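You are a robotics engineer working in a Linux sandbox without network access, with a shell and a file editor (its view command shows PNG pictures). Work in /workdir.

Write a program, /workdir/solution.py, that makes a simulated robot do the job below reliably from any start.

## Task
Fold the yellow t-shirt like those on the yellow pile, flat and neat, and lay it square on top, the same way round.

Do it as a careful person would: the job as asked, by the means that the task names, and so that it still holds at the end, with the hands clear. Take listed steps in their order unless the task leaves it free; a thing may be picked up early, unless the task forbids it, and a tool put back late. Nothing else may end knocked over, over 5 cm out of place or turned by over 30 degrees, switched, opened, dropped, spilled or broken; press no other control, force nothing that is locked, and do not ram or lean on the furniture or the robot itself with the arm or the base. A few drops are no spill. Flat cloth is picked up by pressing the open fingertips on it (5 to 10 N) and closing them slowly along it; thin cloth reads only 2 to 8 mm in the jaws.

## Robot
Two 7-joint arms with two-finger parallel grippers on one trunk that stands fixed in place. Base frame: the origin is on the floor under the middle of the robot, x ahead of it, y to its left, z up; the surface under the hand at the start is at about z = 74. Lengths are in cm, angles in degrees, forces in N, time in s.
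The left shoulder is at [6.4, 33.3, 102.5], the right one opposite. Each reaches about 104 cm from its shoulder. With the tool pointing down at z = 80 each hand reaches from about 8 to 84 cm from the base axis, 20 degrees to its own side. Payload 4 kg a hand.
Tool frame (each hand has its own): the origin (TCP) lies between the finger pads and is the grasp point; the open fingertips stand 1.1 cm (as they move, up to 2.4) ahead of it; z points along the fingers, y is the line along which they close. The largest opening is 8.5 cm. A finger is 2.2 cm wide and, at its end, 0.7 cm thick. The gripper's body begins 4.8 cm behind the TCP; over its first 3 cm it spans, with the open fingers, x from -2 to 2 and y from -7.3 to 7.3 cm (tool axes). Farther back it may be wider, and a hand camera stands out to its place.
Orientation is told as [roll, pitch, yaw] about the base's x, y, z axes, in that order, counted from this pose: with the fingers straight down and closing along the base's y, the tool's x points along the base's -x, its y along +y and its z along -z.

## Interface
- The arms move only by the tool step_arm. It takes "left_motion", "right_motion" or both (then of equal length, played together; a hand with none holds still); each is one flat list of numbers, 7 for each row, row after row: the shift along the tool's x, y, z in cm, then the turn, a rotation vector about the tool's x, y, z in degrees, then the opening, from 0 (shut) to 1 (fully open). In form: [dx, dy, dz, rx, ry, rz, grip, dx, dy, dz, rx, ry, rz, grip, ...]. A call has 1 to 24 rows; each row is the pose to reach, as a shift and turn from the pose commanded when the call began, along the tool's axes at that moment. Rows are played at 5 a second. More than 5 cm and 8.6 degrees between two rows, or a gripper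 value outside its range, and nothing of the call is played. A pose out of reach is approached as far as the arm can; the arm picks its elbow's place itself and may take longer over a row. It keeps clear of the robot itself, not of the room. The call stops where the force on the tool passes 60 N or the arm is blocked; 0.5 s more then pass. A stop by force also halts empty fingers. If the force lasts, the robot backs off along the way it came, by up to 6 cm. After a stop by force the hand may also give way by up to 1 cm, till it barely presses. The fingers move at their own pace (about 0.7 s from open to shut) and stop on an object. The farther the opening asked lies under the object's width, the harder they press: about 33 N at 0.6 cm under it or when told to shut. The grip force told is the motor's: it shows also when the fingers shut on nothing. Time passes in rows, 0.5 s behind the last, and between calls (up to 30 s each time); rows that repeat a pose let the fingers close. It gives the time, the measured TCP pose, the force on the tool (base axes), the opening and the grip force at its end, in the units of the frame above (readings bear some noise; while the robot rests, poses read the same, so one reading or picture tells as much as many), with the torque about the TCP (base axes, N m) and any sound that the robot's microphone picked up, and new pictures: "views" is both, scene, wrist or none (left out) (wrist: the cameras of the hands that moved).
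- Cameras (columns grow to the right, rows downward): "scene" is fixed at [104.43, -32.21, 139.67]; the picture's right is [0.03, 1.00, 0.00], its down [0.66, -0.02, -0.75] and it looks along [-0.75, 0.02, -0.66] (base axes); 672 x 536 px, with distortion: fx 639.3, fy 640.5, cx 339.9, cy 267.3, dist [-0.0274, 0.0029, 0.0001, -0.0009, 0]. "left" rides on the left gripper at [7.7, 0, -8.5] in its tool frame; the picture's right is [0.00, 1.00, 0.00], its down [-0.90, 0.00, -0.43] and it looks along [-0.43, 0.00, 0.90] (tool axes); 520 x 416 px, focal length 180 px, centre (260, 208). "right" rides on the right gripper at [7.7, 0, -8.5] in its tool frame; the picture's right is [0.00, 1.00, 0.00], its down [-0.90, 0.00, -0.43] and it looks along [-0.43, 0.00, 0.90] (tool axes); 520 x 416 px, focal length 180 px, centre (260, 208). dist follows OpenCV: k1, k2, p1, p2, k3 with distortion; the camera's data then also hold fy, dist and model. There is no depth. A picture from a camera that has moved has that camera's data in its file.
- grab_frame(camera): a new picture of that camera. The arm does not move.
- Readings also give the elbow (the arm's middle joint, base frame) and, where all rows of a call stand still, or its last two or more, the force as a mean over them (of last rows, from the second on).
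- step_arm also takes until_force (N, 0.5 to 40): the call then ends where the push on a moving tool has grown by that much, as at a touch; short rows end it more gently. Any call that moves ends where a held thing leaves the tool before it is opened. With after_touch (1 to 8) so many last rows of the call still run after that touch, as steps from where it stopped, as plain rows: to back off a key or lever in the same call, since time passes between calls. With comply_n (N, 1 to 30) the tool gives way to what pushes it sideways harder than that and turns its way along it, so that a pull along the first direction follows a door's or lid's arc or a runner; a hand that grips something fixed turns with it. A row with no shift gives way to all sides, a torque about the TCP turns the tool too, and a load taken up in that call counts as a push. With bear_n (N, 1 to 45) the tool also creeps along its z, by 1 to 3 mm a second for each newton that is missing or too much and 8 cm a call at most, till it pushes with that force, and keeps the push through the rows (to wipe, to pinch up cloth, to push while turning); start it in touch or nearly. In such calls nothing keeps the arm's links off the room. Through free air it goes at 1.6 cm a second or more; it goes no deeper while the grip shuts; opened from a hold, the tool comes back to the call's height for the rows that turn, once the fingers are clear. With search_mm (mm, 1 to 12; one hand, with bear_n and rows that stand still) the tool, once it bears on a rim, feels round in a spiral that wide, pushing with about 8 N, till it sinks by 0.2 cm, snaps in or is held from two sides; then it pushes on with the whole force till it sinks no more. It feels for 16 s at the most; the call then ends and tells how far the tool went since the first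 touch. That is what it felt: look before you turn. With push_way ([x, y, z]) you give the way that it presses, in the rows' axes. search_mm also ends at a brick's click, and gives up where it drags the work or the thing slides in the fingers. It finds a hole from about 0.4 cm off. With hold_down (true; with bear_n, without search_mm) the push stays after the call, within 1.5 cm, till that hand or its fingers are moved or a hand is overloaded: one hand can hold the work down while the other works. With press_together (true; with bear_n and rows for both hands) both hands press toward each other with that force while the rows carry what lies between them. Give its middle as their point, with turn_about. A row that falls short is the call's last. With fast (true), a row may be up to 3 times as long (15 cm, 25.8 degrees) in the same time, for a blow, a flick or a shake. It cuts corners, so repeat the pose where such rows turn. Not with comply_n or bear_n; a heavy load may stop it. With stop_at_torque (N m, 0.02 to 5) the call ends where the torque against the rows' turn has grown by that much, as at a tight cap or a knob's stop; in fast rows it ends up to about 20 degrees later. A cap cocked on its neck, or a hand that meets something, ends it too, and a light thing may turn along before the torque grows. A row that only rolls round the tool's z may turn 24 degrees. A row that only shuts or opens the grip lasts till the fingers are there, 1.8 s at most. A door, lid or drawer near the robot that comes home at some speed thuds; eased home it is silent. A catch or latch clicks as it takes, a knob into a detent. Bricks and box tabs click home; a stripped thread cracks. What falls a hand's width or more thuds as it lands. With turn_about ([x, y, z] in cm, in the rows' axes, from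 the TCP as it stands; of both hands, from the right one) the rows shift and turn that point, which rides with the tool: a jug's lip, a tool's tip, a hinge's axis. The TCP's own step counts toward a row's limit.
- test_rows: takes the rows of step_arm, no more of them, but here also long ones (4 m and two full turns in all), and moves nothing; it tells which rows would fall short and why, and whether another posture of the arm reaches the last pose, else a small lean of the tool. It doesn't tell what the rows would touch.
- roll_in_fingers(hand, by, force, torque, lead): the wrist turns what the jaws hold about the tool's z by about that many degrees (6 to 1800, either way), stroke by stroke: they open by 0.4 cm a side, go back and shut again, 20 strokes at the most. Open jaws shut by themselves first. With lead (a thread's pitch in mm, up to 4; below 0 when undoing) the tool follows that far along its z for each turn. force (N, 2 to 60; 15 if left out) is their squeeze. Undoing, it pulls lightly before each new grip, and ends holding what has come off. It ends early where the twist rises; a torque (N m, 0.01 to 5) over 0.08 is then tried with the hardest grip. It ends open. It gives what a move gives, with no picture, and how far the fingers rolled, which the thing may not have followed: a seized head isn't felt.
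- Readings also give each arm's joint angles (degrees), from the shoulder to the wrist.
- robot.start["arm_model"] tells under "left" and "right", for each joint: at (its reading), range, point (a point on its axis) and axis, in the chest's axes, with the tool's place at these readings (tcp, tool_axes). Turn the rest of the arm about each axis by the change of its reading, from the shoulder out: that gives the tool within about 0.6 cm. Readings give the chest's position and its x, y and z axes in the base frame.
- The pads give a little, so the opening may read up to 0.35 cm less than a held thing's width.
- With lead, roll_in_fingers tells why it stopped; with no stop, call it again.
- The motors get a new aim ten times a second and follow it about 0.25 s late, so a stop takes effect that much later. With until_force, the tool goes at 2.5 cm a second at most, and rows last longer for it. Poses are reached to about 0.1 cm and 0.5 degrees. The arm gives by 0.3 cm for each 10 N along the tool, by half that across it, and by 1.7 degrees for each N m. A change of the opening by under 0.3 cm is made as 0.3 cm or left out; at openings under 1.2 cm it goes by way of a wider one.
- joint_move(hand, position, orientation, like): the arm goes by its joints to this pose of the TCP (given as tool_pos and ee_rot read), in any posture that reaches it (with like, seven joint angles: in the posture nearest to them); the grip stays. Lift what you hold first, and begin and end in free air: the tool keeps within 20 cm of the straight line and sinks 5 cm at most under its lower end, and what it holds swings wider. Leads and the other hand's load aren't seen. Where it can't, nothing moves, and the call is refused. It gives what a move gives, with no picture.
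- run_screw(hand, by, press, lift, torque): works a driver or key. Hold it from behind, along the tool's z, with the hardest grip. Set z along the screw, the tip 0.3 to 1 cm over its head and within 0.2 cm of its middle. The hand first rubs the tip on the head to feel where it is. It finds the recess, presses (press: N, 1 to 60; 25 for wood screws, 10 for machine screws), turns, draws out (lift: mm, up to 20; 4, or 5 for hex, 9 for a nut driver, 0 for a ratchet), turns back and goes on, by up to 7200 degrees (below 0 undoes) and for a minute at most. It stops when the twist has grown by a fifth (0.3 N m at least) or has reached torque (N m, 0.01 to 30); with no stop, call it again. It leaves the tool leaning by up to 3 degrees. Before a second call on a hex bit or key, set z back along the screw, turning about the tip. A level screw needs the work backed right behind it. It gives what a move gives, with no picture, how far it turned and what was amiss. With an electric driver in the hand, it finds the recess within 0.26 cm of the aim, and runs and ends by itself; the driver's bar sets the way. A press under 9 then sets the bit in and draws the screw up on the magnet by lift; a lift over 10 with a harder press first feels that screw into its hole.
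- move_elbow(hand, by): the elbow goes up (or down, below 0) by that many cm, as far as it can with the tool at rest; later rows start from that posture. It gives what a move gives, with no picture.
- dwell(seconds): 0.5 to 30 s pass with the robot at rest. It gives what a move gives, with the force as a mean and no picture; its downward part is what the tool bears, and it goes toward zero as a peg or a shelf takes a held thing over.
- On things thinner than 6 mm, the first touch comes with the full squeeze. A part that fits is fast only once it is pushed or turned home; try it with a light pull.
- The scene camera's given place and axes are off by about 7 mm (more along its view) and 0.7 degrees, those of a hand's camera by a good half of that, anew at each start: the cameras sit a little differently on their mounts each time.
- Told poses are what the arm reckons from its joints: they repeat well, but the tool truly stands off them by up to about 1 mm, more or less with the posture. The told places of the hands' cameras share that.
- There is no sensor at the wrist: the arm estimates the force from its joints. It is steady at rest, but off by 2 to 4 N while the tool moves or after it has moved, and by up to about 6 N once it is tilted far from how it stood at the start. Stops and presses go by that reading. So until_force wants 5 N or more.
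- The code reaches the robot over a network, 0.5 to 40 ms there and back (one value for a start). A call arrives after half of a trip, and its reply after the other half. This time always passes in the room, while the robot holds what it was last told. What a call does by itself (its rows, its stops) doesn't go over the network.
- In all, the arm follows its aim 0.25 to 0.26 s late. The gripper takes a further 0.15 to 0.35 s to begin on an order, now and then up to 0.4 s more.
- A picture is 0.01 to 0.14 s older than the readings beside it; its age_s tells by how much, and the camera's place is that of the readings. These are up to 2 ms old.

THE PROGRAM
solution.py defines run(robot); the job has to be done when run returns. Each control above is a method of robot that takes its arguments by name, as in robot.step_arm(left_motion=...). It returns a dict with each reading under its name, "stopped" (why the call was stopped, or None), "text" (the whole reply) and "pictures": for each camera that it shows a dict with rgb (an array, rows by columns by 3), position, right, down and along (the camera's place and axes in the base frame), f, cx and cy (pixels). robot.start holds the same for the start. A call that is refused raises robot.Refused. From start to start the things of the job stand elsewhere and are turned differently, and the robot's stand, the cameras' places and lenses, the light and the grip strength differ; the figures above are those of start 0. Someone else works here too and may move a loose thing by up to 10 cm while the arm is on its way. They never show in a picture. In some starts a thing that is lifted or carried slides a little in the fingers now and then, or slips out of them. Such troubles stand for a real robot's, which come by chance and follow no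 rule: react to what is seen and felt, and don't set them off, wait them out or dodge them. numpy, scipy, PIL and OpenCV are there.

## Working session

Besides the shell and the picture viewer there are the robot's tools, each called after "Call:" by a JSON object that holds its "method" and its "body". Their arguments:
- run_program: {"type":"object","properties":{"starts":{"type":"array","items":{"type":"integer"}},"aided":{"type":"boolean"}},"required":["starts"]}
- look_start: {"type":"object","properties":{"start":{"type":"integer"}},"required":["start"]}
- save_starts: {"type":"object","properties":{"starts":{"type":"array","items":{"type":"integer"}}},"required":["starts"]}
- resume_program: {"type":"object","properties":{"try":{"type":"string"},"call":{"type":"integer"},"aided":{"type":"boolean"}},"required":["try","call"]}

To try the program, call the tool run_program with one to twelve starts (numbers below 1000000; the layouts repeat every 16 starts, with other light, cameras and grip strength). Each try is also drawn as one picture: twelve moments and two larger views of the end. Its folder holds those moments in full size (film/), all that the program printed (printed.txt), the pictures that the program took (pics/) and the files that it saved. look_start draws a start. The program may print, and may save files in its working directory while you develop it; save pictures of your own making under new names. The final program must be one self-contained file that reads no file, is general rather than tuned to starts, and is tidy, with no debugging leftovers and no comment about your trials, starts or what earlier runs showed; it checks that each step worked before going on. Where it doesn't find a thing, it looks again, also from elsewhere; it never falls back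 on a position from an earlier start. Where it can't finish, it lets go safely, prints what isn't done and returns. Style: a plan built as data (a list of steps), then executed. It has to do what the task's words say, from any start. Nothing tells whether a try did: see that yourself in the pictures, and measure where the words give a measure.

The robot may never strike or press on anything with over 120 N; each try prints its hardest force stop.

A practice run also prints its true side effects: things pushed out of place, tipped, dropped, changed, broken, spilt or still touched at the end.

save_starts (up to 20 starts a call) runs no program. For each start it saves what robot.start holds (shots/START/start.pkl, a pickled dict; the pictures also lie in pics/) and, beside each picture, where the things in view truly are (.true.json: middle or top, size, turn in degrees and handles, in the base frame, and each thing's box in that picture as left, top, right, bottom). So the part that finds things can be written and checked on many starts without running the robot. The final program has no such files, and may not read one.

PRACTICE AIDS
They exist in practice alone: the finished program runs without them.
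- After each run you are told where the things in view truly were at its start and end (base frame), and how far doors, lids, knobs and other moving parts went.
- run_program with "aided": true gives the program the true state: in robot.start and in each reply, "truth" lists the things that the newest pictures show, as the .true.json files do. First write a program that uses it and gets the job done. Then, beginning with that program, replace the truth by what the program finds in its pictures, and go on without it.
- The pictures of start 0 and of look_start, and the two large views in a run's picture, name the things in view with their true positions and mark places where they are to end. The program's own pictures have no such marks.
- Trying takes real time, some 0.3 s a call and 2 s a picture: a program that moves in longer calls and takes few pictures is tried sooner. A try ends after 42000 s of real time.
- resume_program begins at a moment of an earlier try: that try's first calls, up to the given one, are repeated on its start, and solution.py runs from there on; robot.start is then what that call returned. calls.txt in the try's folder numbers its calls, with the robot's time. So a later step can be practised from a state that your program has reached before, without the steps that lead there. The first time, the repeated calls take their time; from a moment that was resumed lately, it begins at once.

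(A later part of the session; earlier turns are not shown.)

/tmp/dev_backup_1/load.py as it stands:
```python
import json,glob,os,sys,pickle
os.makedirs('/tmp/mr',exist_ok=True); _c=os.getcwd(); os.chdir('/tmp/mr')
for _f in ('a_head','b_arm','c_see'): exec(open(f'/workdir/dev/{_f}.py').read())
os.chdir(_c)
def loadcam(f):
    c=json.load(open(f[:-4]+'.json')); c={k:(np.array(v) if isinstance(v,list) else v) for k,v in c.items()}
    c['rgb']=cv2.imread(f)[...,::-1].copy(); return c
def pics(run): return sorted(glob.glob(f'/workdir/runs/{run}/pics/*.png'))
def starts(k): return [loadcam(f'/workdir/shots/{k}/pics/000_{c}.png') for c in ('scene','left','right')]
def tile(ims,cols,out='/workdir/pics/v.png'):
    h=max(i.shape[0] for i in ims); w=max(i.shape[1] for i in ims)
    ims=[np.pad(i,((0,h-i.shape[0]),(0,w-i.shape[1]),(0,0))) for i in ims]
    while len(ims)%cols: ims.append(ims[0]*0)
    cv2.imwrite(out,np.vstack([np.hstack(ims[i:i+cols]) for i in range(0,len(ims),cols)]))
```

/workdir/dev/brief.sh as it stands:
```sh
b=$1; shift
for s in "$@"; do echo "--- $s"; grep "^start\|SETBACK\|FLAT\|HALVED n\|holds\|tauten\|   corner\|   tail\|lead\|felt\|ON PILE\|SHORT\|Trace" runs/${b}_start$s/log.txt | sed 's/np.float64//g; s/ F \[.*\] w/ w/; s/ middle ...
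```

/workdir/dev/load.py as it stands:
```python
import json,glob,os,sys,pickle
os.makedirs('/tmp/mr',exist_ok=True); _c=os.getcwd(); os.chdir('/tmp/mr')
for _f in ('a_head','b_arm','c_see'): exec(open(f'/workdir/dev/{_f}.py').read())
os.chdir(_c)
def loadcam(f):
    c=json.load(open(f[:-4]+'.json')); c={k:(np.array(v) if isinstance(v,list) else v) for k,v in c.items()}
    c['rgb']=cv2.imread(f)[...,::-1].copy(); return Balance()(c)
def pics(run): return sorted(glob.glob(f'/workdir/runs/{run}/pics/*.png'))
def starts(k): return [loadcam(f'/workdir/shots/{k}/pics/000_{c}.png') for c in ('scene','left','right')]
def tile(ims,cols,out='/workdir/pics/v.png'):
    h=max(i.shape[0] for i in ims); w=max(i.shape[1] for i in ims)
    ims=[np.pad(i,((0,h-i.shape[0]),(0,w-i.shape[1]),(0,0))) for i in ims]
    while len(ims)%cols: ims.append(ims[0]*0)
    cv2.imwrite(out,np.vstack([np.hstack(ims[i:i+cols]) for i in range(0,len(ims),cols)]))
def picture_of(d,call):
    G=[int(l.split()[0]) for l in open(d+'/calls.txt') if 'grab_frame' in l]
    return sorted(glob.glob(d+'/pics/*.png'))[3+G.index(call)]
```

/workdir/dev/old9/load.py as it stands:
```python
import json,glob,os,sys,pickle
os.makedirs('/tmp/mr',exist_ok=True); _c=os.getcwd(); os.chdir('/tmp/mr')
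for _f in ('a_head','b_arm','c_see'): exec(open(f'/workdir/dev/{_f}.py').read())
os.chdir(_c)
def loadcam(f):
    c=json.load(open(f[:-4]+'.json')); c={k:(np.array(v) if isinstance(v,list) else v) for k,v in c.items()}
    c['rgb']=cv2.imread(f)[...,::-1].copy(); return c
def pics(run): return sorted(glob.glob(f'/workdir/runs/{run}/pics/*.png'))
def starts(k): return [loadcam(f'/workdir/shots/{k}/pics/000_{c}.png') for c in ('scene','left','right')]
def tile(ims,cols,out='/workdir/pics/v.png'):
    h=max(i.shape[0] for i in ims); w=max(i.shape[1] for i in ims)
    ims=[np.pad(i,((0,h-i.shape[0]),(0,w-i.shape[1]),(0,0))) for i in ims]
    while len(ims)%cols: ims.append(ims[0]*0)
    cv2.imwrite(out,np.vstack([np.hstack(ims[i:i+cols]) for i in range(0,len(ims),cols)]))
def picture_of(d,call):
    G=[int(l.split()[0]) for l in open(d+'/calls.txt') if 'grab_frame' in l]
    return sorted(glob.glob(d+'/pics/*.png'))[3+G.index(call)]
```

View /workdir/pics/v.png

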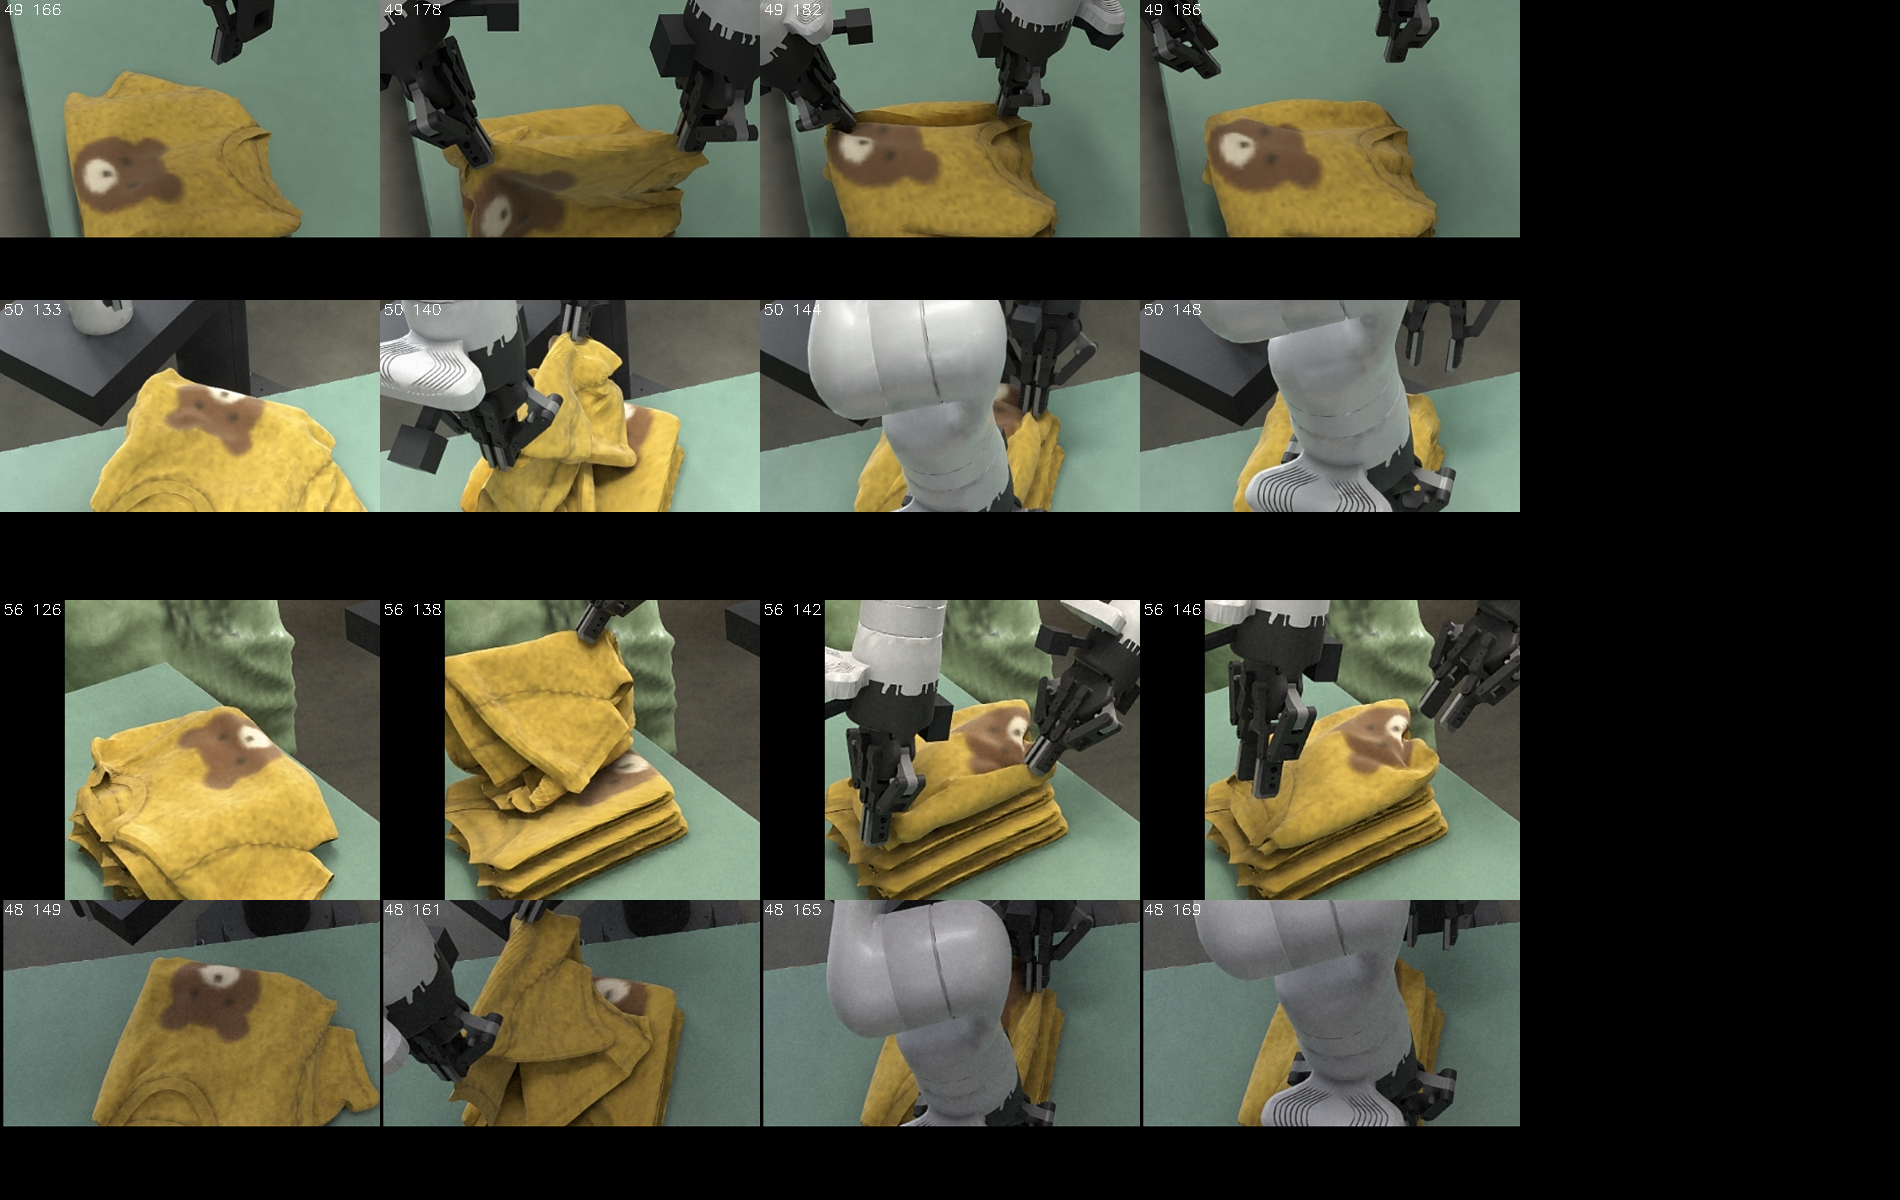

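```bash
cd /workdir; for s in 48 49 50 51 54 56 57 58 61 62; do echo "--- $s $(grep -o 'pile \[.*' runs/014_start$s/log.txt | grep waits | sed 's/np.float64//g')"; grep "   push \|t=.* pile \[\|pushed" runs/014_start$s/log.txt | sed 's/np.float64//g' | python3 -c "
import sys,re
for l in sys.stdin:
    m=re.search(r't=(\S+) pile (\[.*?\]) (\S+) expected (\[.*?\]).*truth (.*)',l)
    if m:
        t=eval(m[5]); print('     est',m[2],m[3],'exp',m[4],'true',[(q[0][:2],round(q[1])) for q in t])
    elif 'push ' in l: print(l.rstrip())
"; done
```

```text
--- 48 pile [37.5, 20.6] up -18 waits [38.5, 19.3] parks [38.5, 19.3] own [1.3, -1.0]
     est [43.6, -56.3] -62.3 exp [43.5, -55.7] true [([43.2, -55.8], -63), ([43.3, -56.9], -62), ([43.6, -56.0], -65)]
     est [43.6, -56.2] -62.5 exp [43.6, -56.3] true [([43.2, -55.8], -63), ([43.3, -56.9], -62), ([43.6, -56.0], -65)]
     est [43.0, -56.1] -62.5 exp [43.6, -56.2] true [([43.2, -55.9], -63), ([43.3, -56.9], -62), ([43.6, -56.0], -65)]
     est [43.0, -56.3] -61.9 exp [43.6, -56.2] true [([43.2, -55.9], -63), ([43.3, -56.9], -62), ([43.6, -56.0], -65)]
--- 49 pile [48.1, 31.1] up -8 waits [46.7, 31.4] parks [29.9, 14.3] own [-15.6, -19.3]
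     est [42.8, -72.7] -53.9 exp [43.0, -72.3] true [([42.7, -72.1], -55), ([42.7, -73.5], -54), ([42.7, -72.6], -56)]
     est [42.8, -72.7] -53.9 exp [42.8, -72.7] true [([42.7, -72.1], -55), ([42.7, -73.5], -54), ([42.7, -72.6], -56)]
   push [-15.6, -3.1] from [32.5, -80.2] roll 0 lean 10
     est [53.3, -61.4] -52.9 exp [53.5, -61.1] true [([53.2, -60.7], -54), ([53.3, -62.0], -53), ([52.9, -61.6], -55)]
   push [-0.6, -16.3] from [62.3, -73.3] roll 0 lean 0
     est [43.5, -48.3] -50.6 exp [44.0, -48.1] true [([43.4, -47.6], -52), ([43.6, -48.7], -51), ([43.7, -48.9], -53)]
     est [42.5, -48.9] -47.5 exp [43.5, -48.3] true [([43.3, -48.2], -51), ([43.6, -49.2], -50), ([43.7, -49.4], -52)]
     est [42.4, -48.9] -48.6 exp [43.5, -48.3] true [([43.3, -48.2], -51), ([43.6, -49.2], -50), ([43.7, -49.4], -52)]
--- 50 pile [47.6, 28.1] up -33 waits [47.0, 27.0] parks [37.0, 14.4] own [-1.3, -17.3]
     est [42.4, -69.2] -77.9 exp [42.2, -68.7] true [([42.4, -68.7], -78), ([42.5, -69.3], -77), ([42.9, -68.6], -80)]
     est [42.4, -69.2] -77.8 exp [42.4, -69.2] true [([42.4, -68.7], -78), ([42.5, -69.3], -77), ([42.9, -68.6], -80)]
   push [-1.3, -17.3] from [45.5, -83.8] roll 0 lean 0
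     est [39.2, -52.0] -75.9 exp [39.9, -52.1] true [([39.3, -51.4], -76), ([39.6, -52.0], -75), ([40.1, -52.1], -78)]
     est [38.6, -52.9] -71.2 exp [39.2, -52.0] true [([39.2, -51.5], -76), ([39.5, -52.1], -75), ([40.0, -52.2], -78)]
     est [38.4, -53.1] -76.7 exp [39.2, -52.0] true [([39.2, -51.5], -76), ([39.5, -52.1], -75), ([40.0, -52.2], -78)]
   push [1.2, 17.4] from [35.6, -37.5] roll 0 lean 10
     est [43.7, -69.3] -73.8 exp [42.4, -69.1] true [([43.0, -68.5], -71), ([43.3, -68.9], -70), ([43.6, -67.9], -71)]
--- 51 pile [42.4, 35.5] up -5 waits [41.9, 34.4] parks [30.6, 14.6] own [-9.7, -22.0]
     est [50.5, -71.1] -50.4 exp [50.5, -70.6] true [([50.3, -70.9], -51), ([50.5, -72.1], -50), ([50.3, -71.4], -53)]
     est [50.6, -71.1] -50.0 exp [50.5, -71.1] true [([50.3, -70.9], -51), ([50.5, -72.1], -50), ([50.3, -71.4], -53)]
   push [-9.8, -2.0] from [40.9, -79.2] roll 0 lean 10
     est [56.8, -63.2] -49.0 exp [56.8, -63.3] true [([56.5, -63.0], -50), ([56.8, -64.1], -49), ([56.5, -63.7], -51)]
   push [-0.3, -19.9] from [66.5, -74.5] roll 0 lean 0
     est [43.4, -47.9] -47.5 exp [44.1, -48.0] true [([43.2, -47.7], -49), ([43.7, -48.7], -48), ([43.8, -48.9], -49)]
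     est [42.7, -48.5] -43.7 exp [43.4, -47.9] true [([43.0, -48.1], -49), ([43.5, -49.1], -48), ([43.6, -49.4], -50)]
     est [42.5, -48.6] -44.2 exp [43.4, -47.9] true [([43.0, -48.1], -49), ([43.5, -49.1], -48), ([43.6, -49.4], -50)]
--- 54 pile [32.3, 29.1] up 12 waits [32.6, 29.1] parks [19.9, 24.7] own [-13.0, -1.8]
     est [52.2, -59.8] -34.0 exp [51.8, -59.5] true [([51.9, -60.5], -34), ([53.1, -61.0], -33), ([52.9, -60.2], -36)]
     est [52.3, -59.8] -33.8 exp [52.2, -59.8] true [([51.9, -60.5], -34), ([53.1, -61.0], -33), ([52.9, -60.2], -36)]
   push [-13.0, -1.8] from [45.1, -70.5] roll 0 lean 10
     est [58.0, -47.5] -32.9 exp [58.0, -48.1] true [([57.9, -48.1], -34), ([59.1, -48.6], -32), ([58.7, -48.1], -34)]
     est [58.0, -48.5] -27.2 exp [58.0, -47.5] true [([57.9, -49.3], -28), ([58.8, -49.8], -27), ([58.5, -49.3], -30)]
     est [58.0, -48.5] -26.5 exp [58.0, -47.5] true [([57.9, -49.3], -28), ([58.8, -49.8], -27), ([58.5, -49.3], -30)]
   push [13.5, 1.9] from [65.0, -36.7] roll 0 lean 10
     est [52.8, -57.4] -34.5 exp [52.4, -59.8] true [([52.4, -59.4], -35), ([53.6, -59.7], -34), ([53.3, -59.1], -36)]
--- 56 pile [54.5, 20.6] up -1 waits [63.1, 21.3] parks [37.1, 17.3] own [-17.4, -3.5]
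     est [71.3, -21.4] -0.5 exp [70.8, -21.3] true [([70.5, -21.8], -1), ([71.6, -22.0], 0), ([70.9, -21.7], -3)]
   push [8.6, 0.8] from [71.4, -8.5] roll -5 lean 10
     est [72.0, -29.0] -2.4 exp [72.1, -29.8] true [([71.1, -29.4], -3), ([72.1, -29.8], -1), ([71.4, -29.5], -3)]
     est [71.8, -29.3] -2.7 exp [72.0, -29.0] true [([71.1, -29.4], -3), ([72.1, -29.8], -1), ([71.4, -29.5], -3)]
   push [-25.1, -5.0] from [71.2, -42.2] roll 0 lean 10
     est [67.9, -3.6] -2.0 exp [67.9, -3.9] true [([67.3, -4.1], -3), ([68.3, -4.4], -1), ([67.6, -4.3], -2)]
     est [67.9, -4.5] -0.1 exp [67.9, -3.6] true [([68.0, -5.4], -3), ([68.5, -4.6], -3), ([67.8, -4.5], -4)]
     est [67.8, -4.7] 0.9 exp [67.9, -3.6] true [([68.0, -5.4], -3), ([68.5, -4.6], -3), ([67.8, -4.5], -4)]
   push [17.7, 3.5] from [68.4, 9.3] roll 0 lean 0
     est [69.7, -20.6] -7.2 exp [70.8, -21.3] true [([69.4, -22.3], -10), ([69.9, -22.1], -10), ([69.3, -21.8], -10)]
--- 57 pile [57.4, 33.5] up 2 waits [56.5, 33.7] parks [32.6, 18.0] own [-25.4, -14.6]
     est [41.2, -84.5] -43.3 exp [41.9, -83.6] true [([41.1, -84.2], -44), ([41.9, -85.1], -43), ([41.6, -84.3], -46)]
     est [41.2, -84.5] -43.3 exp [41.2, -84.5] true [([41.1, -84.2], -44), ([41.9, -85.1], -43), ([41.6, -84.3], -46)]
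   push [-25.4, -5.1] from [32.6, -93.6] roll 0 lean 10
     est [54.9, -62.6] -41.8 exp [54.9, -62.6] true [([54.7, -62.2], -43), ([55.7, -63.0], -41), ([55.3, -62.5], -43)]
   push [-0.3, -9.6] from [66.0, -72.4] roll 0 lean 0
     est [47.6, -55.9] -41.2 exp [48.1, -56.0] true [([47.3, -55.6], -42), ([48.4, -56.2], -41), ([48.5, -56.2], -43)]
     est [48.0, -56.9] -39.0 exp [47.6, -55.9] true [([47.1, -55.7], -42), ([48.1, -56.3], -40), ([48.2, -56.2], -43)]
     est [48.0, -57.0] -40.2 exp [47.6, -55.9] true [([47.1, -55.7], -42), ([48.1, -56.3], -40), ([48.2, -56.2], -43)]
--- 58 pile [80.8, 18.4] up -13 waits [82.6, 17.9] parks [58.5, 19.6] own [-22.0, -3.9]
     est [68.6, -48.3] -13.6 exp [68.6, -47.3] true [([67.7, -48.5], -15), ([68.5, -49.4], -14), ([68.1, -48.6], -16)]
     est [68.8, -47.8] -16.0 exp [68.6, -48.3] true [([67.9, -48.0], -17), ([68.7, -49.0], -15), ([68.0, -48.6], -16)]
   push [-21.3, -4.3] from [65.3, -60.0] roll 0 lean 10
     est [70.6, -25.3] -15.1 exp [70.6, -26.1] true [([69.8, -25.7], -16), ([70.5, -26.8], -14), ([69.9, -26.5], -15)]
     est [71.6, -25.2] -15.1 exp [70.6, -25.3] true [([69.9, -25.9], -16), ([70.5, -26.8], -14), ([69.9, -26.5], -15)]
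     est [71.6, -24.9] -13.6 exp [70.6, -25.3] true [([69.9, -25.9], -16), ([70.5, -26.8], -14), ([69.9, -26.5], -15)]
   push [22.7, 4.1] from [73.9, -13.1] roll -10 lean 10
     est [66.1, -47.1] -33.3 exp [68.5, -48.3] true [([65.4, -47.4], -36), ([65.8, -47.5], -35), ([65.4, -46.7], -35)]
--- 61 pile [45.7, 31.8] up 4 waits [45.6, 30.2] parks [24.3, 14.9] own [-22.6, -15.3]
     est [47.0, -71.1] -40.2 exp [46.9, -70.5] true [([46.8, -70.9], -41), ([47.9, -71.6], -40), ([47.6, -70.9], -42)]
     est [47.0, -71.1] -39.8 exp [47.0, -71.1] true [([46.8, -70.9], -41), ([47.9, -71.6], -40), ([47.6, -70.9], -42)]
   push [-22.7, -4.5] from [38.9, -80.9] roll 0 lean 10
     est [57.9, -50.7] -38.8 exp [58.1, -50.8] true [([57.6, -50.6], -40), ([58.8, -51.1], -38), ([58.4, -50.8], -40)]
   push [-0.3, -10.4] from [69.6, -60.1] roll 0 lean 0
     est [49.6, -44.0] -37.8 exp [50.0, -43.9] true [([49.3, -43.8], -39), ([50.5, -44.2], -37), ([50.7, -44.3], -39)]
     est [49.2, -44.7] -35.9 exp [49.6, -44.0] true [([49.1, -44.6], -36), ([50.3, -45.0], -35), ([50.5, -44.9], -37)]
     est [49.1, -44.8] -34.3 exp [49.6, -44.0] true [([49.1, -44.6], -36), ([50.3, -45.0], -35), ([50.5, -44.9], -37)]
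   push [2.9, 14.6] from [37.7, -34.8] roll 0 lean 10
     est [59.2, -54.8] -34.0 exp [59.4, -55.2] true [([58.5, -55.3], -36), ([59.6, -55.4], -34), ([59.6, -55.2], -36)]
   push [20.4, -1.0] from [66.3, -44.2] roll 0 lean 10
     est [47.8, -70.1] -35.3 exp [47.3, -71.1] true [([47.0, -70.6], -38), ([48.1, -70.8], -37), ([48.4, -70.1], -37)]
--- 62 pile [61.5, 23.4] up 29 waits [59.8, 23.4] parks [31.4, 12.3] own [-31.7, 4.9]
     est [32.8, -79.2] -15.6 exp [33.1, -78.7] true [([32.3, -78.6], -17), ([32.9, -79.3], -15), ([32.5, -78.7], -18)]
     est [32.8, -79.2] -15.4 exp [32.8, -79.2] true [([32.3, -78.6], -17), ([32.9, -79.3], -15), ([32.5, -78.7], -18)]
   push [-31.7, 4.9] from [29.4, -91.7] roll 0 lean 0
     est [45.4, -49.7] -10.9 exp [46.0, -50.1] true [([44.6, -49.5], -12), ([45.2, -50.3], -11), ([44.5, -50.2], -13)]
```

```bash
cd /workdir; sed -n '/== put the pile back/,$p' runs/014_start58/log.txt | sed 's/np.float64//g' | cut -c1-200; tail -14 runs/014_start58/calls.txt | cut -c1-200; sed -n '/== put the pile back/,$p' runs/014_start56/log.txt | sed 's/np.float64//g' | cut -c1-200; python3 dev/sheet2.py 2>&1 | tail -1; cat dev/sheet2.py
```

```text
== put the pile back t=312.1 call 165
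   push [22.7, 4.1] from [73.9, -13.1] roll -10 lean 10
   swing right [35, 66, 71, 27, -50, 95, -114] -> [23.2, 60.4, 0.0, 26.2, 0.0, 89.6, -129.0]
     done [25, 61, 9, 26, 6, 90, -127] 319.3 None
[172] pushed, blocked False t=336.8 
    l: [55.3, 50.3, 106.0] head 20 lean 12 roll 0 F[0.1, -1.2, 0.6] w8.53 q[-16, 20, 5, 77, -2, 71, 2] 
    r: [71.2, -38.4, 75.2] head -105 lean 10 roll -0 F[0.4, 4.3, 4.4] w4.55 q[2, 64, 6, 50, 5, 69, -107]
   swing right [-47, 45, -74, 71, 47, 84, -32] -> [-13.9, 26.8, 0.0, 72.7, 0.0, 70.5, 0.3]
     done [-14, 27, 0, 72, 0, 71, 1] 345.4 None
[177] t=345.4 pile [66.1, -47.1] -33.3 expected [68.5, -48.3] size [17.9, 22.1] misfit 0.59 top 6.15 truth [([65.4, -47.4, 79.2], -36.0), ([65.8, -47.5, 77.1], -35.0), ([65.4, -46.7, 75.0], -35.0)]
END 345.4 []
165 312.2 s grab_frame
166 314.9 s step_arm
167 319.3 s joint_move
168 321.1 s step_arm
169 324.8 s step_arm
170 330.1 s step_arm
171 335.5 s step_arm
172 336.8 s step_arm
173 336.8 s grab_frame
174 337.8 s step_arm
175 340.7 s step_arm
176 345.4 s joint_move
177 345.4 s grab_frame
178 345.5 s grab_frame
== put the pile back t=313.9 call 167
   push [17.7, 3.5] from [68.4, 9.3] roll 0 lean 0
[172] pushed, blocked False t=330.4 
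    l: [55.1, 50.9, 106.0] head 20 lean 12 roll -0 F[-2.8, -2.8, 1.0] w8.52 q[-23, 20, -4, 77, 2, 71, -2] 
    r: [71.2, -10.9, 75.4] head 88 lean 0 roll -0 F[-0.3, 3.9, 6.1] w4.56 q[19, 68, 0, 39, -1, 73, 70]
[176] t=333.7 pile [69.7, -20.6] -7.2 expected [70.8, -21.3] size [18.3, 22.6] misfit 0.87 top 5.92 truth [([69.4, -22.3, 79.2], -10.0), ([69.9, -22.1, 77.1], -10.0), ([69.3, -21.8, 75.0], -10.0)]
END 333.7 []
IndexError: list index out of range
# usage: sheet2.py RUN firstcall lastcall [cols] [cams]  -> pictures taken in that range of calls
exec(open('/workdir/dev/load.py').read())
d='/workdir/runs/'+sys.argv[1]; a,b=int(sys.argv[2]),int(sys.argv[3]); cols=int(sys.argv[4]) if len(sys.argv)>4 else 3
cams=sys.argv[5].split(',') if len(sys.argv)>5 else ['scene','left','right']
G=[int(l.split()[0]) for l in open(d+'/calls.txt') if 'grab_frame' in l]; P=sorted(glob.glob(d+'/pics/*.png'))[3:]
ims=[]
for c,f in zip(G,P):
    if a<=c<=b and f[:-4].split('_')[-1] in cams:
        im=cv2.imread(f); im=cv2.resize(im,(620,496)); cv2.putText(im,f'{c} '+os.path.basename(f),(4,18),0,.6,(255,255,255),2); ims.append(im)
tile(ims,cols); print(len(ims))
```

```bash
cd /workdir; python3 dev/sheet2.py 014_start58 160 178 3
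```

```text
6
```

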